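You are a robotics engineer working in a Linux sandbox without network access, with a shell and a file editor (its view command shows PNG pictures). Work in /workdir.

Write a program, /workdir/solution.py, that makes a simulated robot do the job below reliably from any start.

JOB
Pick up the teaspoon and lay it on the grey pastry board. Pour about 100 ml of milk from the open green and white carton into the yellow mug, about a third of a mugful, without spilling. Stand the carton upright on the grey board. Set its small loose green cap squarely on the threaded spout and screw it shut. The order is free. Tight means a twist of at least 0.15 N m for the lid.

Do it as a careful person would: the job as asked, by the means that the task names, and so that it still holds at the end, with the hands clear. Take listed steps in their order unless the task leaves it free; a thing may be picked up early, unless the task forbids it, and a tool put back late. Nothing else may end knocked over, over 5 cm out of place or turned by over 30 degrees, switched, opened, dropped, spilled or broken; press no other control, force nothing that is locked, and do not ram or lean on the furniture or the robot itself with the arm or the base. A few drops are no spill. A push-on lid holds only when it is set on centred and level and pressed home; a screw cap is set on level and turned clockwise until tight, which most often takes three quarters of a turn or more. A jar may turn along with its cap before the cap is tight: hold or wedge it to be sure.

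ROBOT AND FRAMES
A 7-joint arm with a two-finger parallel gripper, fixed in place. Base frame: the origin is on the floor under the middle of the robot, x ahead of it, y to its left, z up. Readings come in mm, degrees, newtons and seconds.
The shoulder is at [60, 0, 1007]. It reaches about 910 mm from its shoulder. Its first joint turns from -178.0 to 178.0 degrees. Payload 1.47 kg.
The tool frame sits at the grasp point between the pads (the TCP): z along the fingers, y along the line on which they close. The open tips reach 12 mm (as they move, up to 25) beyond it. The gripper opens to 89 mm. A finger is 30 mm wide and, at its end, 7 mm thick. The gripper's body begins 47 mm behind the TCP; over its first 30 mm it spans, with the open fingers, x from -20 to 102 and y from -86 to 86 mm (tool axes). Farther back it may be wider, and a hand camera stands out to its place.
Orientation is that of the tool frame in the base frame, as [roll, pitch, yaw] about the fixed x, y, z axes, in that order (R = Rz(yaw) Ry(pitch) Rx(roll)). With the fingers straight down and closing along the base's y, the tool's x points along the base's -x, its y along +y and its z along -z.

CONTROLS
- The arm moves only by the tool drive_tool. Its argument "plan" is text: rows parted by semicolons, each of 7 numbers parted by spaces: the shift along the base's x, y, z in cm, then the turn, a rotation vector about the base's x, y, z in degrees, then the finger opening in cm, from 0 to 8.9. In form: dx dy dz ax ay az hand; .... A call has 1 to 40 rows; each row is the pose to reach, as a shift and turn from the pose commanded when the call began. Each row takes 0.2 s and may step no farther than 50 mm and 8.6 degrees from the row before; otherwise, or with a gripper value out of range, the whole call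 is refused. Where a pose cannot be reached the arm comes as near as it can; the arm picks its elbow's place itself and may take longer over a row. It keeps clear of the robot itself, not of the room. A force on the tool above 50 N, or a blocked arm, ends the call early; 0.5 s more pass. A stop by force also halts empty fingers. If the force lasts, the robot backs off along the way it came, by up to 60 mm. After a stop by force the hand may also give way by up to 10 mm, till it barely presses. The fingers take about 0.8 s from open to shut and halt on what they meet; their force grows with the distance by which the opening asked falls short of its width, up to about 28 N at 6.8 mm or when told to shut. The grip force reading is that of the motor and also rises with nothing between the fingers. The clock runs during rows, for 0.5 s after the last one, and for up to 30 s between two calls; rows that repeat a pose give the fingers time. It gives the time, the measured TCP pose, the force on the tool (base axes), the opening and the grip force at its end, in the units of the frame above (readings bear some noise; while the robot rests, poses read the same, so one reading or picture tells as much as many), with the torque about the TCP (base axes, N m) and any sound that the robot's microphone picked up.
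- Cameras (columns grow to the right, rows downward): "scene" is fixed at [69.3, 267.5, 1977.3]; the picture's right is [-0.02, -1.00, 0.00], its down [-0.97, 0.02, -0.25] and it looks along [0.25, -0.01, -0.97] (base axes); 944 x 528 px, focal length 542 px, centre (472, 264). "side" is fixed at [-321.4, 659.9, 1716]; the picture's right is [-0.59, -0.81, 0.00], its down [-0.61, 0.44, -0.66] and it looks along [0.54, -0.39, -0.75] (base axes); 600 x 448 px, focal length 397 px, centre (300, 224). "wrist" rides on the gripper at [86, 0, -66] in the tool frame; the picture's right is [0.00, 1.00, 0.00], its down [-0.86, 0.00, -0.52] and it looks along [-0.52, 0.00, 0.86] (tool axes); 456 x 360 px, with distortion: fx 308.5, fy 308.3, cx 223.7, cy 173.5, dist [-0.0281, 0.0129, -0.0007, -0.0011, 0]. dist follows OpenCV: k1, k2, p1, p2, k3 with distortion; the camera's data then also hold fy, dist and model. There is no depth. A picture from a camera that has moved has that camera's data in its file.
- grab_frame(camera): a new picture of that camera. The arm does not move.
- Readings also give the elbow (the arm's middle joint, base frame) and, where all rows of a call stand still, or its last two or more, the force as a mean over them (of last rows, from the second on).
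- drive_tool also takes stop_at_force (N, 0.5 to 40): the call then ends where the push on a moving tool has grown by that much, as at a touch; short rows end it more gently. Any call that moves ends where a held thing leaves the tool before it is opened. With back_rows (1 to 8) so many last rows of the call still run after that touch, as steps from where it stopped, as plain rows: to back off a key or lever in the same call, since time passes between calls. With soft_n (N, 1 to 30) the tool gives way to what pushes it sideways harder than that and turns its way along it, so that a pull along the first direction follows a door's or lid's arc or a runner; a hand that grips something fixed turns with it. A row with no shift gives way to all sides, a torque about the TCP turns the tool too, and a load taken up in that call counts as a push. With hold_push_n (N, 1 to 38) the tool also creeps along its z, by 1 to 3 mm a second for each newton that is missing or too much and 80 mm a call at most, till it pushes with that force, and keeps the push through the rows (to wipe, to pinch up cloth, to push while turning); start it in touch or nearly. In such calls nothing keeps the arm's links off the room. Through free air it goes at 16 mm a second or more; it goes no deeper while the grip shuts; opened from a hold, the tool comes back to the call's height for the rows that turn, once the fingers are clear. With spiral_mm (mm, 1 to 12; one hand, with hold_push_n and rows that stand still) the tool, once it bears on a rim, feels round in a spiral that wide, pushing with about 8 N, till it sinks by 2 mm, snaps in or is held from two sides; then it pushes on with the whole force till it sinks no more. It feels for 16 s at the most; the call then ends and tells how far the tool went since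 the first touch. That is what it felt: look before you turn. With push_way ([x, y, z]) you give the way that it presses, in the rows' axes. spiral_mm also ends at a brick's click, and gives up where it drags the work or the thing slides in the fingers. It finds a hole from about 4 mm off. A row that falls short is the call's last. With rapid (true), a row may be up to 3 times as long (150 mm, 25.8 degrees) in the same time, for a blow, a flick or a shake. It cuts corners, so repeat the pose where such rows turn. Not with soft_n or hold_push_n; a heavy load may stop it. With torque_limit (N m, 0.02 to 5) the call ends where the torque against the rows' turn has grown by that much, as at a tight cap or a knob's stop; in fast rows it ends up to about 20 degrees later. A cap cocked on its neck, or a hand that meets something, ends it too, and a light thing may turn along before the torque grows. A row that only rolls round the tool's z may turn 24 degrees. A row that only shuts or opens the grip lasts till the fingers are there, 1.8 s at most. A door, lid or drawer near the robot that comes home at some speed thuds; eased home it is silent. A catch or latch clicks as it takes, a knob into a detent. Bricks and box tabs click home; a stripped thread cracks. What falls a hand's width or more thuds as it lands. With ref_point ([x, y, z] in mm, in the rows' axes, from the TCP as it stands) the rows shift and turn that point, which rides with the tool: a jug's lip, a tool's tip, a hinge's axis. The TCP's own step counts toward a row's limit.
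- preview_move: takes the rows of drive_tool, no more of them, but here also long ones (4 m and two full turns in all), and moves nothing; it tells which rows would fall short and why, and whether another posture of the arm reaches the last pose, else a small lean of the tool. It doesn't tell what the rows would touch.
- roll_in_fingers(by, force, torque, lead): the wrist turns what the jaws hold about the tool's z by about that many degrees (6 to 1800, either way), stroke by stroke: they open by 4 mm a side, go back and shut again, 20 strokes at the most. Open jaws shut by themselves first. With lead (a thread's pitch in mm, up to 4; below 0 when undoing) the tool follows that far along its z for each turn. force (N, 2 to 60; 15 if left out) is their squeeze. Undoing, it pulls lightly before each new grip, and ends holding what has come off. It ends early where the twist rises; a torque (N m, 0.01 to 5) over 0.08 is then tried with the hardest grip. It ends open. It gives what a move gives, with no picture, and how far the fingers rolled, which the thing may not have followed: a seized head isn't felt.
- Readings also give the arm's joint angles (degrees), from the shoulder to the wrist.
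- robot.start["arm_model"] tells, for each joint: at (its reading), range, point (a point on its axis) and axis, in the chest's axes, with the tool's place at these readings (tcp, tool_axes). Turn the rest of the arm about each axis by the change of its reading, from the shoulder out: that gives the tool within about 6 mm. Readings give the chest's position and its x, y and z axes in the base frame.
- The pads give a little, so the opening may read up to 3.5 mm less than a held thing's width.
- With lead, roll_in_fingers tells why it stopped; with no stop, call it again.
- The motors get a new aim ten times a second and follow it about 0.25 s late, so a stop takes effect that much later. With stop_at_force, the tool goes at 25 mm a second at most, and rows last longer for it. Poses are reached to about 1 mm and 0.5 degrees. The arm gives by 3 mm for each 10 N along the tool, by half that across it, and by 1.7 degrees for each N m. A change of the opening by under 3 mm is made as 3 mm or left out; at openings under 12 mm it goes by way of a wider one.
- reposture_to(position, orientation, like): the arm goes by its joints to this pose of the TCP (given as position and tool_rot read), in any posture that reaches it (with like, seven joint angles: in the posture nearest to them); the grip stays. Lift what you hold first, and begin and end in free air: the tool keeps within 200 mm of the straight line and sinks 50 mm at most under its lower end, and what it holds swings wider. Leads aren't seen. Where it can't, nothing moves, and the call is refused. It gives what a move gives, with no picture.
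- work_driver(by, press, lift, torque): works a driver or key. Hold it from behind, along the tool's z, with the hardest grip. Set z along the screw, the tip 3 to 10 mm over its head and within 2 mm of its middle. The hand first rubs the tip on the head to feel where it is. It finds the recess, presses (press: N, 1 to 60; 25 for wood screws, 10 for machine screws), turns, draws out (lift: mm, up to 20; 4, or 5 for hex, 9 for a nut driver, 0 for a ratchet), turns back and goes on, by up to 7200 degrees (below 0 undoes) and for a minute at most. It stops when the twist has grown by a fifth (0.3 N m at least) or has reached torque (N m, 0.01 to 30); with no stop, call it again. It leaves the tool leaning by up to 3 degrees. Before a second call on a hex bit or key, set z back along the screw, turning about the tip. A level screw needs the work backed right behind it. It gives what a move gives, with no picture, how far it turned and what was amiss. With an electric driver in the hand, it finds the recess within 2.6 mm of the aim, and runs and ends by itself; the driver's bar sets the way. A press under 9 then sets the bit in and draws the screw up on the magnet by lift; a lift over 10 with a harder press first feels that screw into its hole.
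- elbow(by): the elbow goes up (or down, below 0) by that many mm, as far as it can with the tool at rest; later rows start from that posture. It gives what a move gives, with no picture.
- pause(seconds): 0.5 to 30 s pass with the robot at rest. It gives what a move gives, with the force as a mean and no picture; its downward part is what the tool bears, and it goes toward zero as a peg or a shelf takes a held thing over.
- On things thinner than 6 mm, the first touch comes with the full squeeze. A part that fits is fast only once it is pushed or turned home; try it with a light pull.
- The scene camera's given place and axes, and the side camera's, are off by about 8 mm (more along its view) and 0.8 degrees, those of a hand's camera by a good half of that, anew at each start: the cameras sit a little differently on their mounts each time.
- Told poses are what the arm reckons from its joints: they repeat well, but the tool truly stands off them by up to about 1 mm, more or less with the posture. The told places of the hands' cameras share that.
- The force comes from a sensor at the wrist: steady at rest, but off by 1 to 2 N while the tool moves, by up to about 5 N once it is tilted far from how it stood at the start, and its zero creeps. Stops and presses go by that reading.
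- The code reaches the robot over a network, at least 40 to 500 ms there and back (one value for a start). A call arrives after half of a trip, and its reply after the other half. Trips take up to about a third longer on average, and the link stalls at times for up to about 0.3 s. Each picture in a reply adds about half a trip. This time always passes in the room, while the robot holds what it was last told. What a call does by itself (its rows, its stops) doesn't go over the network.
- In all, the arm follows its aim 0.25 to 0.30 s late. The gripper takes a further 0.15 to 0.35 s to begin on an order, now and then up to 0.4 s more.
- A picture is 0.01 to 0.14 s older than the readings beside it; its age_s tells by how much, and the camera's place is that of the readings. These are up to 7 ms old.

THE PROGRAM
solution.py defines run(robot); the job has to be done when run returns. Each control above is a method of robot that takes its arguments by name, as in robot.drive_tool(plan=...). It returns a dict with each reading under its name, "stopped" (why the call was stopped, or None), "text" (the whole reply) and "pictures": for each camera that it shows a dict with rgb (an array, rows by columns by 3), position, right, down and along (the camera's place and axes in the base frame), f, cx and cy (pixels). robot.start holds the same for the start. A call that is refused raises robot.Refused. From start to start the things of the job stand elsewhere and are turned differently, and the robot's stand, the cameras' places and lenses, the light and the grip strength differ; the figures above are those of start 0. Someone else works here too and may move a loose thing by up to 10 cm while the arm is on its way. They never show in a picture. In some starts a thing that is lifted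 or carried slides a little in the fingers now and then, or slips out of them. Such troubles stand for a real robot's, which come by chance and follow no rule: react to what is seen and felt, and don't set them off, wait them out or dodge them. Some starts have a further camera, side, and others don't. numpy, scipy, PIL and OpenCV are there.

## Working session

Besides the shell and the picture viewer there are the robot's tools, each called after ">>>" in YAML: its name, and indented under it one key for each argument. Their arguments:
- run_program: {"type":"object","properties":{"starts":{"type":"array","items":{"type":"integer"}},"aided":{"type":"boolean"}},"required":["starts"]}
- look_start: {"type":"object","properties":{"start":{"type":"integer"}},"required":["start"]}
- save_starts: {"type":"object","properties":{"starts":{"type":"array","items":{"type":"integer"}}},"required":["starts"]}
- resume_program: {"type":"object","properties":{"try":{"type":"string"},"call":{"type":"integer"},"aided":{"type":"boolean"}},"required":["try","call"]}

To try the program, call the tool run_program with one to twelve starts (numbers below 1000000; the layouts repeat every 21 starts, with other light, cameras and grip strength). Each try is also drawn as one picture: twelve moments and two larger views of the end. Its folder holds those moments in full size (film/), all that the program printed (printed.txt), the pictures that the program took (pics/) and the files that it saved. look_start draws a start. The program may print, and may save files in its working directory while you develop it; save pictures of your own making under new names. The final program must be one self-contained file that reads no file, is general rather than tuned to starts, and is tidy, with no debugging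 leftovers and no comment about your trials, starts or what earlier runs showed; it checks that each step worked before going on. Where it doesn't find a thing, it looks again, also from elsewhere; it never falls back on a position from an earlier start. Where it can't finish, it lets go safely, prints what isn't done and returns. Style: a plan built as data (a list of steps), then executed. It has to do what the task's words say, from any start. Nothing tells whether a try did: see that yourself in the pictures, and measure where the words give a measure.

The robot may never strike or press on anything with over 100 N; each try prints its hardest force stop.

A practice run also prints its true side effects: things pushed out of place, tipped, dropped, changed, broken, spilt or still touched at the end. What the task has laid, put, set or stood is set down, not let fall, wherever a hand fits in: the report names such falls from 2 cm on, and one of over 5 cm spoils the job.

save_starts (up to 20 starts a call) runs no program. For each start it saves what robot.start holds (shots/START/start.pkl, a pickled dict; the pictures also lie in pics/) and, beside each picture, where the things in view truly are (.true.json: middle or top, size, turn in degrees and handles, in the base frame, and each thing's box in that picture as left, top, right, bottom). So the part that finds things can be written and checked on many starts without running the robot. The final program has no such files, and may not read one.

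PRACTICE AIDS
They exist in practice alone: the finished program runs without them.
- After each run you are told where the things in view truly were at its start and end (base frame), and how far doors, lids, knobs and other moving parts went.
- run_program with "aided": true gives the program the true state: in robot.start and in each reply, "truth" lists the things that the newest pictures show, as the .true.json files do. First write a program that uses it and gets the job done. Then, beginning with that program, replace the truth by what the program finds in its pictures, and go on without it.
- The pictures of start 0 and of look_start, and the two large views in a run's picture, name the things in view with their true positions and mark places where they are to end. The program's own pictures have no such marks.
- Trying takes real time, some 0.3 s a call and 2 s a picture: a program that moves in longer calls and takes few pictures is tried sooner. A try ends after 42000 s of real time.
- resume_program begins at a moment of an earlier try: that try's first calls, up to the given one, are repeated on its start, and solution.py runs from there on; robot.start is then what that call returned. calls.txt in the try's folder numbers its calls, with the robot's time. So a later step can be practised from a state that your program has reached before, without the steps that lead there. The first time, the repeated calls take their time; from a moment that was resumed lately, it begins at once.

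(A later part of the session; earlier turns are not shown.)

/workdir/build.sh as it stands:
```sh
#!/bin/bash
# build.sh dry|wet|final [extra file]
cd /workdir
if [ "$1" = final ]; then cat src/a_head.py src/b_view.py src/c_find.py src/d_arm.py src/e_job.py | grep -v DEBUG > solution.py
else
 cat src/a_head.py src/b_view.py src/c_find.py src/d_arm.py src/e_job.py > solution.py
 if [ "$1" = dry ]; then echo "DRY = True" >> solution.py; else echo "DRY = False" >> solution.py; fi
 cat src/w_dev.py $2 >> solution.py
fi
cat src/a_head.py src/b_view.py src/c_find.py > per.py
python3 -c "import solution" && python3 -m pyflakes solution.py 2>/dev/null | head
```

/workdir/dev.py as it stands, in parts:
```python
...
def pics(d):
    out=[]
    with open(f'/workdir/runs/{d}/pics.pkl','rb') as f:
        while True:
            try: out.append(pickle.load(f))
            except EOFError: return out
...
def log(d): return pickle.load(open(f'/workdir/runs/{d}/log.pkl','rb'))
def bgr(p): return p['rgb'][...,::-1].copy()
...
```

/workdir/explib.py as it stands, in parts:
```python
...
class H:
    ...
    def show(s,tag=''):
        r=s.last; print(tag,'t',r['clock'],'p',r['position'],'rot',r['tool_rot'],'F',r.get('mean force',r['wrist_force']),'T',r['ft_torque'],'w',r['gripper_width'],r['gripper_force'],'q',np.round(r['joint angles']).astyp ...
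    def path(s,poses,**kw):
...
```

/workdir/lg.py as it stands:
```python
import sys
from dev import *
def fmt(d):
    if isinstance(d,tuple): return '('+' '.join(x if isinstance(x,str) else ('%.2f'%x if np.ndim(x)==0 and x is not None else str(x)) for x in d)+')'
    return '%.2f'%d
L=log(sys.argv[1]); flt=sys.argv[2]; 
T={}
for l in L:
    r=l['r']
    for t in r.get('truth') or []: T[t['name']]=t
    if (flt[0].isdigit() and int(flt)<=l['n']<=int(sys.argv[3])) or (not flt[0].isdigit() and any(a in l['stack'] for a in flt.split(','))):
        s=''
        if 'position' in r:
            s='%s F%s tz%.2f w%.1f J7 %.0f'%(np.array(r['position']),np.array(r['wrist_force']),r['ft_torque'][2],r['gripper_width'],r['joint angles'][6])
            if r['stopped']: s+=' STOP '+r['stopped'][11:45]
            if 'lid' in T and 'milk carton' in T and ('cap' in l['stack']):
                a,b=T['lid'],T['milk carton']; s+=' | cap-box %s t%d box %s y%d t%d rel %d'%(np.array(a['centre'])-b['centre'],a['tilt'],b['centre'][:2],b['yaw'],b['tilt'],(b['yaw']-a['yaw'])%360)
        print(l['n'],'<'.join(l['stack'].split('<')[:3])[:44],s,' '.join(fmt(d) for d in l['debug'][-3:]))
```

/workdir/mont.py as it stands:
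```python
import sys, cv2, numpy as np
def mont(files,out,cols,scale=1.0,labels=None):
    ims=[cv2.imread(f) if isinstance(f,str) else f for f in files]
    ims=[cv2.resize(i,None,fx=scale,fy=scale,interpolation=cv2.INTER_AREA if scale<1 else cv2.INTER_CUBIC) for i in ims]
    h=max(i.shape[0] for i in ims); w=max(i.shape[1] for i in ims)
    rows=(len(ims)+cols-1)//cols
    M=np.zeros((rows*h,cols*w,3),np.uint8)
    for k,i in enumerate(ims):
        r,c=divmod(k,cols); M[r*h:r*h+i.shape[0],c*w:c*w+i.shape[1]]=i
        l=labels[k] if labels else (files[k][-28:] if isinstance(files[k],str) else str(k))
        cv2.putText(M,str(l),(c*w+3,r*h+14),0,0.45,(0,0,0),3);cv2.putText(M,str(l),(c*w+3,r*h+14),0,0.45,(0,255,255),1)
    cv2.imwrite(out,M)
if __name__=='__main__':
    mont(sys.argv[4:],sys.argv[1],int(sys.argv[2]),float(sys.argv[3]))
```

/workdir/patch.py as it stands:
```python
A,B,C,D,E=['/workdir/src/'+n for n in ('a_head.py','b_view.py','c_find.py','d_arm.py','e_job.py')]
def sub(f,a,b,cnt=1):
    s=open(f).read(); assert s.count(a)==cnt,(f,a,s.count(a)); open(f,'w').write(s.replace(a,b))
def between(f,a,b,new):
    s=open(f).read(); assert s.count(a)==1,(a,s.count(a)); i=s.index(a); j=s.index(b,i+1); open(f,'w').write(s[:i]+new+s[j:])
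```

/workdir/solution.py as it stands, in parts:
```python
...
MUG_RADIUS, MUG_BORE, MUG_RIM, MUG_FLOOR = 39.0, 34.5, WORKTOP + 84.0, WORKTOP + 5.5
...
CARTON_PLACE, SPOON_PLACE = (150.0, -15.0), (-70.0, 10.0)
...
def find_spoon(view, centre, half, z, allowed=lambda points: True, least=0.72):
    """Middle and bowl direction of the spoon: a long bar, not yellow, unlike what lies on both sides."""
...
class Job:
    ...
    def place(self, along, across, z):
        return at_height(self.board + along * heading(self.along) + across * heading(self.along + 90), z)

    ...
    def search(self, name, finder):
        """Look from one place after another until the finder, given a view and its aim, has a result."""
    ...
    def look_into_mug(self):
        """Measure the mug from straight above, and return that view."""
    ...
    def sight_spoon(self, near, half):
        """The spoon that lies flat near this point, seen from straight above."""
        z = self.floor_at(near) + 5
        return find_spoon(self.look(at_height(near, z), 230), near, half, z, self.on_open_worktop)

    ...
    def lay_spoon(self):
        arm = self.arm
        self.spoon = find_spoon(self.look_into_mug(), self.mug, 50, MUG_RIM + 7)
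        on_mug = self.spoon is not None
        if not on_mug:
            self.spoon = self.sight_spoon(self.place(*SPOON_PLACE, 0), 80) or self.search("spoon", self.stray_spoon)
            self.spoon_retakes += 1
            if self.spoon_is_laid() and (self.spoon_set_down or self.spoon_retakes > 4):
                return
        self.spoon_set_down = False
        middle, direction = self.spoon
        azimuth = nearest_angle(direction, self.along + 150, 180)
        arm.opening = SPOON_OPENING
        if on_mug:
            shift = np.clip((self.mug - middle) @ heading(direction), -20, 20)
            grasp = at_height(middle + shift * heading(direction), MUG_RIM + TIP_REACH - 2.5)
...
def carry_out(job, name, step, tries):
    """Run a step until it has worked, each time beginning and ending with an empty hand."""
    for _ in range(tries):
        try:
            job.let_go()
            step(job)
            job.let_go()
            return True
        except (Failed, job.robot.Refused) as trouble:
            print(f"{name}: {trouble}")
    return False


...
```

>>> run_program:
  starts: [133,66,80,140,141,142,143,144,145,146,147,148]
  aided: true

```text
start 133: the program ran to its end; ended at 373 s after 175 calls; force stops 0; side effects: none; picture: runs/033_start133/film.png
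truly, at the start (base frame, mm): teaspoon middle [597.0, 174.0, 935.0], turned -45.0 degrees; pastry board middle [240.0, 446.0, 848.0], turned -45.0 degrees; milk carton middle [439.0, 172.0, 961.0], turned -120.0 degrees; mug middle [611.0, 160.0, 887.0], turned -45.0 degrees
truly, at the end (base frame, mm): teaspoon middle [197.0, 503.0, 859.0], turned -49.0 degrees; pastry board middle [240.0, 446.0, 848.0], turned -45.0 degrees; milk carton middle [327.0, 326.0, 968.0], turned -130.0 degrees; mug middle [611.0, 160.0, 887.0], turned -45.0 degrees; lid middle [327.0, 326.0, 1083.0], turned -99.0 degrees; bread box lid middle [509.0, 530.0, 983.0], turned to -0.0 degrees (shut 0.0, open 92.0)
truly, parts that move: bread box lid turns from 0 (shut) to 92 (open) degrees: -0 at the start, -0 to -0 on the way, -0 at the end; wine cart drawer slides from 0 (shut) to 328 (open) mm: 0 at the start, 0 to 0 on the way, 0 at the end
  stop 38 move<travel<lay_spoon stopped in row 5: the held thing left the tool; the commanded pose is now the measured one
  heard 38 move<travel<lay_spoon thud
lay the spoon on the board: the hand did not get where it was sent (stopped in row 5: the held thing left the tool; the commanded pose is now the measured one)
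  stop 52 lift_small<lay_spoon stopped in row 6: the held thing left the tool; the commanded pose is now the measured one
lay the spoon on the board: the spoon is not in the fingers
  stop 66 move<lay_spoon stopped in row 7: the force on the tool changed by as much as was asked; the commanded pose now lies on the ro
milk in the mug: about 100 ml
[175 373s] check the result ok carton [-1.   1.2] mug [-0.4  0.8] spoon [-2.4  2.6] turned 275
all done

start 66: the program ran to its end; ended at 295 s after 148 calls; force stops 0; side effects: none; picture: runs/033_start66/film.png
truly, at the start (base frame, mm): teaspoon middle [138.0, -562.0, 935.0], turned -135.0 degrees; pastry board middle [410.0, -205.0, 848.0], turned -135.0 degrees; milk carton middle [136.0, -419.0, 961.0], turned 149.0 degrees; mug middle [125.0, -575.0, 887.0], turned -135.0 degrees
truly, at the end (base frame, mm): teaspoon middle [462.0, -158.0, 859.0], turned -136.0 degrees; pastry board middle [410.0, -205.0, 848.0], turned -135.0 degrees; milk carton middle [285.0, -291.0, 968.0], turned 149.0 degrees; mug middle [125.0, -575.0, 887.0], turned -135.0 degrees; lid middle [285.0, -291.0, 1083.0], turned 165.0 degrees; bread box lid middle [495.0, -473.0, 983.0], turned to -0.0 degrees (shut 0.0, open 92.0)
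truly, parts that move: bread box lid turns from 0 (shut) to 92 (open) degrees: -0 at the start, -0 to -0 on the way, -0 at the end; wine cart drawer slides from 0 (shut) to 328 (open) mm: 0 at the start, 0 to 0 on the way, 0 at the end
milk in the mug: about 100 ml
[148 295s] check the result ok carton [ 1.3 -0.3] mug [-1.  -2.2] spoon [3.4 1.9] turned 268
all done

start 80: the program ran to its end; ended at 290 s after 147 calls; force stops 0; side effects: none; picture: runs/033_start80/film.png
truly, at the start (base frame, mm): teaspoon middle [597.0, 174.0, 935.0], turned -45.0 degrees; pastry board middle [240.0, 446.0, 848.0], turned -45.0 degrees; milk carton middle [418.0, 185.0, 961.0], turned -68.0 degrees; mug middle [611.0, 160.0, 887.0], turned -45.0 degrees; lid middle [474.0, 92.0, 850.0], turned -45.0 degrees
truly, at the end (base frame, mm): teaspoon middle [192.0, 498.0, 859.0], turned -46.0 degrees; pastry board middle [240.0, 446.0, 848.0], turned -45.0 degrees; milk carton middle [335.0, 324.0, 968.0], turned -135.0 degrees; mug middle [611.0, 160.0, 887.0], turned -45.0 degrees; lid middle [335.0, 324.0, 1083.0], turned -104.0 degrees; bread box lid middle [509.0, 530.0, 983.0], turned to -0.0 degrees (shut 0.0, open 92.0)
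truly, parts that move: bread box lid turns from 0 (shut) to 92 (open) degrees: -0 at the start, -0 to -0 on the way, -0 at the end; wine cart drawer slides from 0 (shut) to 328 (open) mm: 0 at the start, 0 to 0 on the way, 0 at the end
milk in the mug: about 100 ml
[147 290s] check the result ok carton [0.4 0.1] mug [-0.1 -0.2] spoon [-2.7  3.5] turned 283
all done

start 140: the program ran to its end; ended at 303 s after 143 calls; force stops 0; side effects: none; picture: runs/033_start140/film.png
truly, at the start (base frame, mm): teaspoon middle [597.0, 245.0, 935.0], turned -45.0 degrees; pastry board middle [209.0, 501.0, 848.0], turned 135.0 degrees; milk carton middle [437.0, 266.0, 961.0], turned -125.0 degrees; mug middle [611.0, 231.0, 887.0], turned -45.0 degrees
truly, at the end (base frame, mm): teaspoon middle [167.0, 553.0, 859.0], turned -45.0 degrees; pastry board middle [209.0, 501.0, 848.0], turned 135.0 degrees; milk carton middle [308.0, 383.0, 968.0], turned -133.0 degrees; mug middle [611.0, 231.0, 887.0], turned -45.0 degrees; lid middle [308.0, 383.0, 1083.0], turned -96.0 degrees; bread box lid middle [509.0, 601.0, 983.0], turned to -0.0 degrees (shut 0.0, open 92.0)
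truly, parts that move: bread box lid turns from 0 (shut) to 92 (open) degrees: -0 at the start, -0 to -0 on the way, -0 at the end; wine cart drawer slides from 0 (shut) to 328 (open) mm: 0 at the start, 0 to 0 on the way, 0 at the end
milk in the mug: about 100 ml
[143 303s] check the result ok carton [ 0.4 -1.4] mug [ 0.1 -1.4] spoon [-0.7  0.4] turned 280
all done

start 141: the program ran to its end; ended at 289 s after 144 calls; force stops 0; side effects: none; picture: runs/033_start141/film.png
truly, at the start (base frame, mm): teaspoon middle [633.0, 138.0, 935.0], turned -45.0 degrees; pastry board middle [276.0, 410.0, 848.0], turned -45.0 degrees; milk carton middle [443.0, 132.0, 961.0], turned -150.0 degrees; mug middle [646.0, 125.0, 887.0], turned -45.0 degrees
truly, at the end (base frame, mm): teaspoon middle [229.0, 470.0, 859.0], turned -48.0 degrees; pastry board middle [276.0, 410.0, 848.0], turned -45.0 degrees; milk carton middle [363.0, 294.0, 968.0], turned -120.0 degrees; mug middle [646.0, 125.0, 887.0], turned -45.0 degrees; lid middle [363.0, 294.0, 1083.0], turned -88.0 degrees; bread box lid middle [544.0, 495.0, 983.0], turned to -0.0 degrees (shut 0.0, open 92.0)
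truly, parts that move: bread box lid turns from 0 (shut) to 92 (open) degrees: -0 at the start, -0 to -0 on the way, -0 at the end; wine cart drawer slides from 0 (shut) to 328 (open) mm: 0 at the start, 0 to 0 on the way, 0 at the end
milk in the mug: about 100 ml
[144 289s] check the result ok carton [-1.  -2.4] mug [ 1.7 -0.6] spoon [0.4 3.3] turned 263
all done

start 142: the program ran to its end; ended at 353 s after 176 calls; force stops 0; side effects: none; picture: runs/033_start142/film.png
truly, at the start (base frame, mm): teaspoon middle [597.0, 174.0, 935.0], turned -45.0 degrees; pastry board middle [240.0, 446.0, 848.0], turned -45.0 degrees; milk carton middle [457.0, 197.0, 961.0], turned -86.0 degrees; mug middle [611.0, 160.0, 887.0], turned -45.0 degrees
truly, at the end (base frame, mm): teaspoon middle [193.0, 497.0, 859.0], turned -46.0 degrees; pastry board middle [240.0, 446.0, 848.0], turned -45.0 degrees; milk carton middle [329.0, 325.0, 968.0], turned -114.0 degrees; mug middle [611.0, 160.0, 887.0], turned -45.0 degrees; lid middle [329.0, 325.0, 1083.0], turned -80.0 degrees; bread box lid middle [509.0, 530.0, 983.0], turned to -0.0 degrees (shut 0.0, open 92.0)
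truly, parts that move: bread box lid turns from 0 (shut) to 92 (open) degrees: -0 at the start, -0 to -0 on the way, -0 at the end; wine cart drawer slides from 0 (shut) to 328 (open) mm: 0 at the start, 0 to 0 on the way, 0 at the end
pour the milk: the carton has slid too far in the fingers
milk in the mug: about 100 ml
[176 353s] check the result ok carton [-1.3 -0.8] mug [0.5 1.6] spoon [-3.2  4.9] turned 258
all done

start 143: the program ran to its end; ended at 331 s after 148 calls; force stops 0; side effects: none; picture: runs/033_start143/film.png
truly, at the start (base frame, mm): teaspoon middle [597.0, 174.0, 935.0], turned -45.0 degrees; pastry board middle [240.0, 446.0, 848.0], turned -45.0 degrees; milk carton middle [418.0, 185.0, 961.0], turned -68.0 degrees; mug middle [611.0, 160.0, 887.0], turned -45.0 degrees
truly, at the end (base frame, mm): teaspoon middle [196.0, 505.0, 859.0], turned -48.0 degrees; pastry board middle [240.0, 446.0, 848.0], turned -45.0 degrees; milk carton middle [326.0, 323.0, 968.0], turned -123.0 degrees; mug middle [611.0, 160.0, 887.0], turned -45.0 degrees; lid middle [326.0, 323.0, 1083.0], turned -91.0 degrees; bread box lid middle [509.0, 530.0, 983.0], turned to -0.0 degrees (shut 0.0, open 92.0)
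truly, parts that move: bread box lid turns from 0 (shut) to 92 (open) degrees: -0 at the start, -0 to -0 on the way, -0 at the end; wine cart drawer slides from 0 (shut) to 328 (open) mm: 0 at the start, 0 to 0 on the way, 0 at the end
milk in the mug: about 100 ml
[148 331s] check the result ok carton [ 0.  -2.3] mug [-0.7 -0.3] spoon [-3.   2.1] turned 269
all done

start 144: the program ran to its end; ended at 324 s after 162 calls; force stops 0; side effects: none; picture: runs/033_start144/film.png
truly, at the start (base frame, mm): teaspoon middle [633.0, 138.0, 935.0], turned -45.0 degrees; pastry board middle [276.0, 410.0, 848.0], turned -45.0 degrees; milk carton middle [436.0, 127.0, 961.0], turned 58.0 degrees; mug middle [646.0, 125.0, 887.0], turned -45.0 degrees; bread box lid middle [544.0, 495.0, 983.0], turned to -0.0 degrees (shut 0.0, open 92.0); oil bottle middle [361.0, 650.0, 989.0], turned -53.0 degrees; bread box middle [544.0, 495.0, 902.0], turned -45.0 degrees; slice of bread middle [487.0, 551.0, 856.0]
truly, at the end (base frame, mm): teaspoon middle [231.0, 469.0, 860.0], turned -48.0 degrees; pastry board middle [276.0, 410.0, 848.0], turned -45.0 degrees; milk carton middle [363.0, 289.0, 968.0], turned 57.0 degrees; mug middle [646.0, 125.0, 887.0], turned -45.0 degrees; lid middle [363.0, 289.0, 1083.0], turned -92.0 degrees; bread box lid middle [544.0, 495.0, 983.0], turned to -0.0 degrees (shut 0.0, open 92.0)
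truly, parts that move: bread box lid turns from 0 (shut) to 92 (open) degrees: -0 at the start, -0 to -0 on the way, -0 at the end; wine cart drawer slides from 0 (shut) to 328 (open) mm: 0 at the start, 0 to 0 on the way, 0 at the end
  stop 37 move<travel<lay_spoon stopped in row 23: the held thing left the tool; the commanded pose is now the measured one
  heard 37 move<travel<lay_spoon thud
lay the spoon on the board: the spoon has not been laid on the board
milk in the mug: about 100 ml
[162 324s] check the result ok carton [-1.  -1.8] mug [ 1.2 -1. ] spoon [0.6 2.9] turned 266
all done

start 145: the program ran to its end; ended at 319 s after 149 calls; force stops 0; side effects: none; picture: runs/033_start145/film.png
truly, at the start (base frame, mm): teaspoon middle [668.0, 174.0, 935.0], turned -45.0 degrees; pastry board middle [311.0, 446.0, 848.0], turned -45.0 degrees; milk carton middle [770.0, 270.0, 961.0], turned 112.0 degrees; mug middle [681.0, 160.0, 887.0], turned -45.0 degrees
truly, at the end (base frame, mm): teaspoon middle [269.0, 500.0, 859.0], turned -47.0 degrees; pastry board middle [311.0, 446.0, 848.0], turned -45.0 degrees; milk carton middle [403.0, 319.0, 968.0], turned 52.0 degrees; mug middle [681.0, 160.0, 887.0], turned -45.0 degrees; lid middle [403.0, 319.0, 1083.0], turned -98.0 degrees; bread box lid middle [579.0, 530.0, 983.0], turned to -0.0 degrees (shut 0.0, open 92.0)
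truly, parts that move: bread box lid turns from 0 (shut) to 92 (open) degrees: -0 at the start, -0 to -0 on the way, -0 at the end; wine cart drawer slides from 0 (shut) to 328 (open) mm: 0 at the start, 0 to 0 on the way, 0 at the end
milk in the mug: about 100 ml
[149 319s] check the result ok carton [-0.6 -3.2] mug [ 0.5 -1.6] spoon [-1.5  1.3] turned 271
all done

start 146: the program ran to its end; ended at 388 s after 183 calls; force stops 0; side effects: none; picture: runs/033_start146/film.png
truly, at the start (base frame, mm): teaspoon middle [597.0, 174.0, 935.0], turned -45.0 degrees; pastry board middle [240.0, 446.0, 848.0], turned -45.0 degrees; milk carton middle [663.0, 251.0, 961.0], turned -76.0 degrees; mug middle [611.0, 160.0, 887.0], turned -45.0 degrees; lid middle [474.0, 92.0, 850.0], turned -45.0 degrees; bread box lid middle [509.0, 530.0, 983.0], turned to -0.0 degrees (shut 0.0, open 92.0)
truly, at the end (base frame, mm): teaspoon middle [199.0, 503.0, 859.0], turned -47.0 degrees; pastry board middle [240.0, 446.0, 848.0], turned -45.0 degrees; milk carton middle [333.0, 328.0, 968.0], turned -128.0 degrees; mug middle [611.0, 160.0, 887.0], turned -45.0 degrees; lid middle [333.0, 328.0, 1083.0], turned -97.0 degrees; bread box lid middle [509.0, 530.0, 983.0], turned to -0.0 degrees (shut 0.0, open 92.0)
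truly, parts that move: bread box lid turns from 0 (shut) to 92 (open) degrees: -0 at the start, -0 to -0 on the way, -0 at the end; wine cart drawer slides from 0 (shut) to 328 (open) mm: 0 at the start, 0 to 0 on the way, 0 at the end
  REFUSED 40 reposture_to unfold<travel<lay_spoon it found no way there; nothing moved
pour the milk: the carton has slid too far in the fingers
milk in the mug: about 100 ml
[182 388s] check the result ok carton [1.1 1. ] mug [0.8 0.3] spoon [-1.2  3.9] turned 274
all done

start 147: the program ran to its end; ended at 323 s after 151 calls; force stops 0; side effects: none; picture: runs/033_start147/film.png
truly, at the start (base frame, mm): teaspoon middle [562.0, 209.0, 935.0], turned -45.0 degrees; pastry board middle [205.0, 481.0, 848.0], turned -45.0 degrees; milk carton middle [475.0, 321.0, 961.0], turned 50.0 degrees; mug middle [575.0, 196.0, 887.0], turned -45.0 degrees; bread box lid middle [473.0, 566.0, 983.0], turned to -0.0 degrees (shut 0.0, open 92.0)
truly, at the end (base frame, mm): teaspoon middle [158.0, 538.0, 859.0], turned -48.0 degrees; pastry board middle [205.0, 481.0, 848.0], turned -45.0 degrees; milk carton middle [294.0, 360.0, 968.0], turned 40.0 degrees; mug middle [575.0, 196.0, 887.0], turned -45.0 degrees; lid middle [294.0, 360.0, 1083.0], turned -105.0 degrees; bread box lid middle [473.0, 566.0, 983.0], turned to -0.0 degrees (shut 0.0, open 92.0)
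truly, parts that move: bread box lid turns from 0 (shut) to 92 (open) degrees: -0 at the start, -0 to -0 on the way, -0 at the end; wine cart drawer slides from 0 (shut) to 328 (open) mm: 0 at the start, 0 to 0 on the way, 0 at the end
milk in the mug: about 100 ml
[151 322s] check the result ok carton [1.5 0.3] mug [ 2.1 -1. ] spoon [0.2 4.2] turned 286
all done

start 148: the program ran to its end; ended at 311 s after 148 calls; force stops 0; side effects: none; picture: runs/033_start148/film.png
truly, at the start (base frame, mm): teaspoon middle [597.0, 174.0, 935.0], turned -45.0 degrees; pastry board middle [240.0, 446.0, 848.0], turned -45.0 degrees; milk carton middle [426.0, 197.0, 961.0], turned -62.0 degrees; mug middle [611.0, 160.0, 887.0], turned -45.0 degrees
truly, at the end (base frame, mm): teaspoon middle [193.0, 499.0, 859.0], turned -46.0 degrees; pastry board middle [240.0, 446.0, 848.0], turned -45.0 degrees; milk carton middle [331.0, 326.0, 968.0], turned -126.0 degrees; mug middle [611.0, 160.0, 887.0], turned -45.0 degrees; lid middle [331.0, 326.0, 1083.0], turned -100.0 degrees; bread box lid middle [509.0, 530.0, 983.0], turned to -0.0 degrees (shut 0.0, open 92.0)
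truly, parts that move: bread box lid turns from 0 (shut) to 92 (open) degrees: -0 at the start, -0 to -0 on the way, -0 at the end; wine cart drawer slides from 0 (shut) to 328 (open) mm: 0 at the start, 0 to 0 on the way, 0 at the end
milk in the mug: about 100 ml
[148 311s] check the result ok carton [ 1.3 -0.8] mug [ 0.9 -0.6] spoon [-0.5  3. ] turned 273
all done
```

```bash
cd /workdir; for d in 033_start142 033_start146; do python3 - $d <<'E'
from dev import *
import sys
L=log(sys.argv[1])
on=False
for l in L:
    if 'lift_carton' in l['stack']: on=True
    if on and 'withdraw' in l['stack']: break
    if on:
        r=l['r']; T={t['name']:t for t in r.get('truth') or []}; c=T.get('milk carton')
        s=''
        if 'position' in r and c:
            R=Rot.from_euler('xyz',r['tool_rot'],degrees=True).as_matrix(); s='%s rel %s tilt %s w %.1f'%(np.array(r['position']),R.T@(np.array(c['centre'])-r['position']),c['tilt'],r['gripper_width'])
        print(l['n'],l['stack'][:40],s,[round(d,2) for d in l['debug'] if isinstance(d,float)])
E
done
```

```text
62 move<lift_carton<run<pour_milk [279.7 345.5 957.3] rel [10.5  1.2 52.8] tilt 0 w 89.0 []
63 move<lift_carton<run<pour_milk [320.4 326.3 956.8] rel [11.2  1.1  7.8] tilt 0 w 89.0 []
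64 weigh<lift_carton<run<pour_milk [320.4 326.2 956.8] rel [11.2  1.   7.8] tilt 0 w 89.0 []
65 hold_still<grip<lift_carton<run<pour_mil [320.1 326.  956.9] rel [12.1  0.3  8.9] tilt 0 w 65.9 []
66 view<lift_carton<run<pour_milk  []
67 move<lift_carton<run<pour_milk [ 321.   326.5 1001.6] rel [-16.6  -0.2  10.9] tilt 0 w 65.9 []
68 weigh<lift_carton<run<pour_milk [ 321.   326.5 1001.5] rel [-16.5  -0.2  10.9] tilt 1 w 65.9 []
69 view<track<lift_carton<run<pour_milk  []
70 view<stand_again<let_go  [np.float64(0.75), np.float64(0.03)]
71 move<stand_again<let_go [ 318.   327.8 1010.1] rel [-17.1   0.2  11.1] tilt 0 w 65.9 [np.float64(0.03)]
72 lower_to_touch<set_down<stand_again<let_ [318.6 327.7 985.4] rel [-16.4   0.3  10.5] tilt 0 w 65.9 []
68 move<lift_carton<run<pour_milk [285.8 348.1 957.5] rel [10.6 -0.1 50.7] tilt 0 w 88.6 []
69 move<lift_carton<run<pour_milk [325.6 327.8 956.2] rel [11.8  0.   6.1] tilt 0 w 88.6 []
70 weigh<lift_carton<run<pour_milk [325.5 327.9 956.4] rel [11.6  0.1  6.2] tilt 0 w 88.6 []
71 hold_still<grip<lift_carton<run<pour_mil [325.2 328.  956.5] rel [11.5  0.   6.5] tilt 0 w 65.9 []
72 view<lift_carton<run<pour_milk  []
73 move<lift_carton<run<pour_milk [ 325.3  328.3 1001.9] rel [-9.9  0.7  8. ] tilt 2 w 65.9 []
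74 weigh<lift_carton<run<pour_milk [ 325.3  328.3 1001.9] rel [-9.9  0.7  8. ] tilt 2 w 65.9 []
75 view<track<lift_carton<run<pour_milk  []
76 view<stand_again<let_go  [np.float64(0.74), np.float64(0.02)]
77 move<stand_again<let_go [ 325.5  328.2 1004.9] rel [-10.7  -0.1   7.5] tilt 0 w 65.9 [np.float64(0.02)]
78 lower_to_touch<set_down<stand_again<let_ [325.8 328.3 978.8] rel [-9.6  0.1  7.3] tilt 0 w 65.9 []
```

```bash
cd /workdir; cat x_cap.py | head -60; python3 lg.py 033_start140 twist | cut -c1-250
```

```text
def run(robot):
    warnings.simplefilter('ignore')
    robot.start.setdefault('arm_model', {'point': [[0,0,0],[60,0,0]]})
    arm = Arm(robot); arm.opening = SHUT
    p0 = arm.position; R = hand_axes(azimuth_of(arm.axes[:, 1]) + 90); out = []
    def touch(off, top):
        arm.move(at_height(p0 + R @ np.r_[off, 0], top), R, step=10)
        pre = arm.position
        arm.lower_to_touch(top - 25, 2, 3)
        r = arm.reading; g = robot.grab_frame(camera='wrist'); T = {t['name']: t for t in g['truth']}
        out.append(dict(off=off, pre=pre, pos=arm.position, R=arm.axes, R0=R, p0=p0, pic=g['pictures']['wrist'], T=T, tq=r['ft_torque'], F=r['wrist_force']))
        z = arm.position[2]; est = cap_offset(View(g['pictures']['wrist']), at_height(arm.position, 852))
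        c = None if est is None else ((arm.position - est - p0) @ R)[:2]
        arm.move(at_height(arm.position, max(z, out[0]['pos'][2]) + 3), step=10)
        return z, c
    z, c = touch([0, 2.5], p0[2]); top = z + 3
    rng = np.random.default_rng(1)
    for k in range(30):
        zz, cc = touch(c + rng.uniform(-1.1, 1.1, 2), top)
        if zz > z - 2 and cc is not None: c = (c + cc) / 2
    pickle.dump(out, open('touch.pkl', 'wb'))
123 hold_still<twist<set_cap_on [ 305.5  378.8 1106.3] F[-1.8 -0.1  7.8] tz-0.01 w26.7 J7 -155 | cap-box [  1.   0. 117.] t0 box [305.0, 379.0] y-115 t0 rel 61 0.00 0.00 (capoff 0.96 1.00 3.21 0.14)
124 twist<set_cap_on<screw_cap [ 305.6  379.1 1104.8] F[-1.5  0.3  7.9] tz0.01 w26.7 J7 -5 | cap-box [  0.   0. 115.] t0 box [306.0, 379.0] y-116 t0 rel 210 
125 hold_still<twist<set_cap_on [ 306.1  378.6 1104.8] F[-0.7  1.2  2.4] tz-0.01 w26.7 J7 -5 | cap-box [  0.   0. 115.] t0 box [306.0, 379.0] y-116 t0 rel 210 
133 hold_still<twist<tighten_cap [ 306.3  379.7 1103.6] F[-1.5 -2.8 24.8] tz0.01 w27.3 J7 -100 | cap-box [  0.   0. 115.] t0 box [306.0, 380.0] y-116 t0 rel 210 
134 twist<tighten_cap<screw_cap [ 307.   381.9 1101.9] F[-0.2  0.4 -0.1] tz-0.01 w26.7 J7 29 STOP row 27: the torque grew by the amo | cap-box [  0.  -1. 114.] t0 box [308.0, 383.0] y-133 t0 rel 323 
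```

```bash
cd /workdir && grep -l "!! moved" runs/*/printed.txt | while read f; do grep "!! moved" $f | awk -v f=$(echo $f | cut -d/ -f2) '{print f, $0}' | cut -c1-150 | head -3; done; ls -d runs/*/ | wc -l; python3 - <<'E'
from dev import *
import os
n=0
for d in sorted(glob.glob('runs/0*_start*')):
    if not os.path.exists(d+'/log.pkl'): continue
    try: L=log(d.split('/')[1])
    except Exception: continue
    B=[];M=[]
    for l in L:
        if not isinstance(l,dict) or 'r' not in l: continue
        for t in l['r'].get('truth') or []:
            if t['name']=='pastry board': B.append(t['centre'])
            if t['name']=='mug': M.append(t['centre'])
    if B:
        n+=1
        if np.ptp(B,axis=0).max()>3 or (M and np.ptp(M,axis=0).max()>3): print(d,np.ptp(B,axis=0),np.ptp(M,axis=0))
print(n)
E
```

```text
010_start0   !! moved milk carton [1. 1. 5.] 0.0 call 149 262.4 tcp-thing [ -0.   1. 140.]
010_start0   !! moved milk carton [ 2.  2. -5.] 0.0 call 150 264.2 tcp-thing [ -1.  -0. 136.]
010_start19   !! moved milk carton [1. 0. 5.] 1.0 call 149 265.1 tcp-thing [  0.   0. 140.]
010_start19   !! moved milk carton [ 1.  0. -5.] -1.0 call 150 266.8 tcp-thing [ -1.   0. 136.]
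010_start3   !! moved milk carton [ 1. -1.  4.] 0.0 call 151 264.2 tcp-thing [ -0.  -1. 137.]
010_start3   !! moved milk carton [ 0. -1. -5.] 0.0 call 152 265.7 tcp-thing [ -2.   0. 134.]
010_start5   !! moved milk carton [1. 0. 5.] 0.0 call 146 248.2 tcp-thing [  0.  -0. 142.]
010_start5   !! moved milk carton [ 0. -1. -5.] 0.0 call 147 249.9 tcp-thing [ -1.  -1. 139.]
013_start14   !! moved mug [32. 48.  0.] call 128 move<travel<look<sight_spoon<stray_spoon<search<lay_spoon
013_start14   !! moved mug [4. 7. 0.] call 130 move<rise<travel<look<search<lay_spoon
020_start20   !! moved milk carton [-1.  0. -4.] call 35 move<lay_spoon
020_start20   !! moved milk carton [1. 0. 4.] call 36 move<rise<let_go
020_start20   !! moved milk carton [-2.  0. -4.] call 47 move<lay_spoon
020_start6   !! moved mug [39. 49.  0.] call 93 move<travel<look<pour_milk
025_start33   !! moved milk carton [-16.  40.   4.] call 24 move<release_carton_top<let_go
025_start33   !! moved milk carton [ 0. 11.  0.] call 28 move<rise<let_go
032_start133   !! moved milk carton [22. -1.  0.] call 156 move<lift_carton<run<pour_milk
032_start133   !! moved milk carton [ 8. -1.  1.] call 202 move<lift_carton<run<pour_milk
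134
runs/013_start0 [0. 0. 0.] [31. 70.  0.]
runs/013_start14 [0. 0. 0.] [37. 57.  0.]
runs/020_start6 [0. 0. 0.] [43. 55.  0.]
102
```

```bash
cd /workdir && ./build.sh final && grep -n "DEBUG\|DRY\|pickle\|truth\|open(" solution.py; wc -l solution.py; awk 'length>120' solution.py | wc -l; python3 - <<'E'
import ast,re
s=open('/workdir/solution.py').read(); t=ast.parse(s)
names=set()
for n in ast.walk(t):
    if isinstance(n,(ast.FunctionDef,ast.ClassDef)): names.add(n.name)
for n in t.body:
    if isinstance(n,ast.Assign):
        for x in ast.walk(n.targets[0]):
            if isinstance(x,ast.Name): names.add(x.id)
for n in ast.walk(t):
    if isinstance(n,ast.Attribute) and isinstance(n.ctx,ast.Store): names.add(n.attr)
print('used once:',[n for n in names if len(re.findall(r'\b'+n+r'\b',s))<2])
# unused locals
for f in ast.walk(t):
    if isinstance(f,ast.FunctionDef):
        st={x.id for x in ast.walk(f) if isinstance(x,ast.Name) and isinstance(x.ctx,ast.Store)}|{a.arg for a in f.args.args}
        ld={x.id for x in ast.walk(f) if isinstance(x,ast.Name) and isinstance(x.ctx,ast.Load)}
        u=st-ld-{'_','self'}
        if u: print(f.name,u)
print(re.findall(r'\n{4,}',s))
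E
grep -n -B1 -A2 "^# -----" solution.py | head -60
```

```text
1435 solution.py
0
used once: []
[]
61-
62:# ---------------------------------------------------------------- geometry
63-
64-def unit(vector):
--
99-
100:# ---------------------------------------------------------------- pictures
101-
102-def ramp(value, low, high):
--
224-
225:# ---------------------------------------------------------------- the hand camera's true mount
226-
227-def worktop_matches(views, centre, reach):
--
289-
290:# ---------------------------------------------------------------- finding the things
291-
292-def find_board(view, centre, half, azimuths):
--
525-
526:# ---------------------------------------------------------------- the arm
527-
528-def eased(count):
--
668-
669:# ---------------------------------------------------------------- the job
670-
671-# Views of the worktop: the point looked at (along, across), the distance, the hand's turn and its lean.
```

```bash
cd /workdir && python3 - <<'E'
from dev import *
import os
for d in sorted(glob.glob('runs/0*_start*')):
    if not os.path.exists(d+'/log.pkl'): continue
    try: L=log(d.split('/')[1])
    except Exception: continue
    last={}; gripped={}; w=89; gf=0
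    for l in L:
        if not isinstance(l,dict) or 'r' not in l: continue
        r=l['r']; gf=r.get('gripper_force',gf)
        if gf>5 or 'grip<' in l.get('stack',''): gripped={k:True for k in ('milk carton','lid','teaspoon','mug')}
        for t in r.get('truth') or []:
            n=t['name']
            if n not in ('milk carton','lid','teaspoon','mug'): continue
            c=np.array(t['centre'])
            if n in last and not gripped.get(n) and np.abs(c-last[n]).max()>12: print(d[5:],n,c-last[n],l['n'],l.get('stack','')[:60])
            last[n]=c; gripped[n]=gf>5
E
```

```text
013_start14 mug [32. 48.  0.] 128 move<travel<look<sight_spoon<stray_spoon<search<lay_spoon
020_start6 mug [39. 49.  0.] 93 move<travel<look<pour_milk
025_start33 milk carton [-16.  40.   4.] 24 move<release_carton_top<let_go
032_start133 milk carton [22. -1.  0.] 156 move<lift_carton<run<pour_milk
```

```bash
cd /workdir && python3 lg.py 020_start6 90 95 | cut -c1-200; python3 lg.py 013_start14 126 130 | cut -c1-200; python3 - <<'E'
from dev import *
for d,ns in (('020_start6',(91,92,93)),('013_start14',(126,127,128))):
    for l in log(d):
        if l['n'] in ns:
            T={t['name']:t for t in l['r'].get('truth') or []}
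            print(d,l['n'],l['r'].get('clock'),T.get('mug',{}).get('centre'),T.get('mug',{}).get('yaw'))
E
cat runs/020_start6/printed.txt | cut -c1-200
```

```text
90 move<travel<look [ 560.3  162.1 1149.4] F[-0.3 -0.2 -0.2] tz0.02 w88.8 J7 10 
91 move<travel<look [ 559.7  162.  1018.2] F[0. 0. 0.] tz0.01 w88.8 J7 12 
92 look<look_into_mug<pour_milk  
93 move<travel<look [576.7 168.4 988.4] F[ 0.2 -0.2 -0.1] tz0.02 w88.8 J7 -4 0.89 1.02 (mug 0.88)
94 look<pour_milk  
95 move<rise<let_go [ 577.1  168.5 1150. ] F[-0.4 -0.2  0.1] tz0.01 w88.8 J7 -3 (milk 100.00 -8.91 100.00)
126 look<search<lay_spoon  
127 move<travel<look [ 579.5  158.3 1150.1] F[ 0.1 -0.3  0.1] tz0.04 w24.0 J7 -2 (0.68 [617.1 169.5 850. ] 316.00)
128 move<travel<look [579.6 157.9 969.3] F[ 0.4 -0.4  0.4] tz0.04 w24.0 J7 -1 
129 look<sight_spoon<stray_spoon  
130 move<rise<travel [ 579.6  157.6 1150.3] F[ 0.2 -0.3 -0.1] tz0.03 w24.0 J7 -2 (0.28 [627.7 154.8 850. ] 222.00)
020_start6 91 232.6 [611.0, 160.0, 887.0] -45.0
020_start6 92 None [611.0, 160.0, 887.0] -45.0
020_start6 93 235.1 [650.0, 209.0, 887.0] -37.0
013_start14 126 None [611.0, 231.0, 887.0] -45.0
013_start14 127 300.5 [611.0, 231.0, 887.0] -45.0
013_start14 128 302.5 [643.0, 279.0, 887.0] -43.0
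  !! moved mug [39. 49.  0.] call 93 move<travel<look<pour_milk
milk in the mug: about 100 ml
   capoff z1111.7 0.85 1.00 | -2.62 0.67
   capoff z1107.4 0.73 1.00 | 3.71 0.14
[147 370s] check the result ok carton [-1.  -0.9] mug [-40.9 -52.4] spoon [0.5 9.2] turned 263
all done
```

```bash
cd /workdir && ls runs/020_start6 runs/020_start6/film; sed -n 88,97p runs/020_start6/calls.txt | cut -c1-260
```

```text
runs/020_start6:
calls.txt
film
film.png
log.pkl
pics
pics.pkl
printed.txt
solution.py

runs/020_start6/film:
00_0s.png
01_21s.png
02_52s.png
03_69s.png
04_94s.png
05_122s.png
06_155s.png
07_177s.png
08_210s.png
09_246s.png
10_318s.png
11_371s.png
88 226.3 s drive_tool
89 227.4 s drive_tool
90 230.6 s drive_tool
91 232.6 s drive_tool
92 233.0 s grab_frame
93 235.1 s drive_tool
94 235.5 s grab_frame
95 238.4 s drive_tool
96 241.9 s drive_tool
97 242.5 s grab_frame
```

```bash
cd /workdir && python3 - <<'E'
from dev import *
P=[p for p in pics('020_start6') if p['n'] in (92,94)]
P+=[p for p in pics('013_start14') if p['n'] in (126,129)]
mont([bgr(p) for p in P],'v/show.png',4,1.0,[str(p['n']) for p in P])
E
```

```text
(no output)
```

View /workdir/v/show.png

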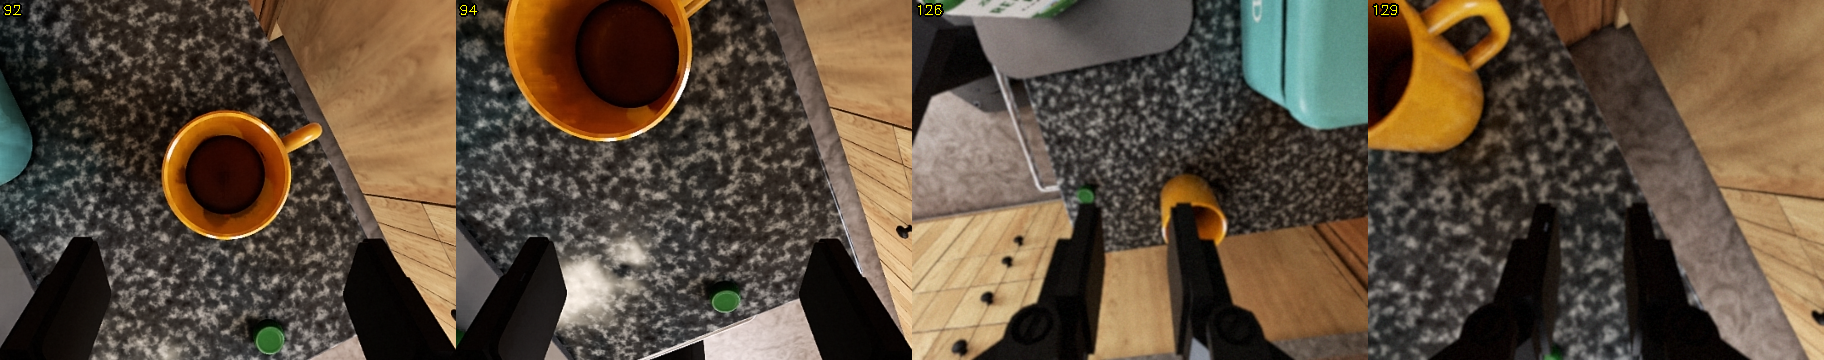

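```bash
cd /workdir && python3 - <<'E'
from patch import *
sub(E,"""        self.spoon = find_spoon(self.look_into_mug(), self.mug, 50, MUG_RIM + 7)
        on_mug = self.spoon is not None
        if not on_mug:
            self.spoon = self.sight_spoon(self.place(*SPOON_PLACE, 0), 80) or self.search("spoon", self.stray_spoon)
            self.spoon_retakes += 1
""","""        on_mug = find_spoon(self.look_into_mug(), self.mug, 50, MUG_RIM + 7)
        self.spoon = (on_mug or self.sight_spoon(self.place(*SPOON_PLACE, 0), 80)
                      or self.search("spoon", self.stray_spoon))
        if not on_mug:
            self.spoon_retakes += 1
""")
sub(E,"""        except (Failed, job.robot.Refused) as trouble:
""","""        except (Failed, job.robot.Refused, ValueError, cv2.error) as trouble:
""")
E
./build.sh final; cp solution.py final_v1.py
```

```text
(no output)
```

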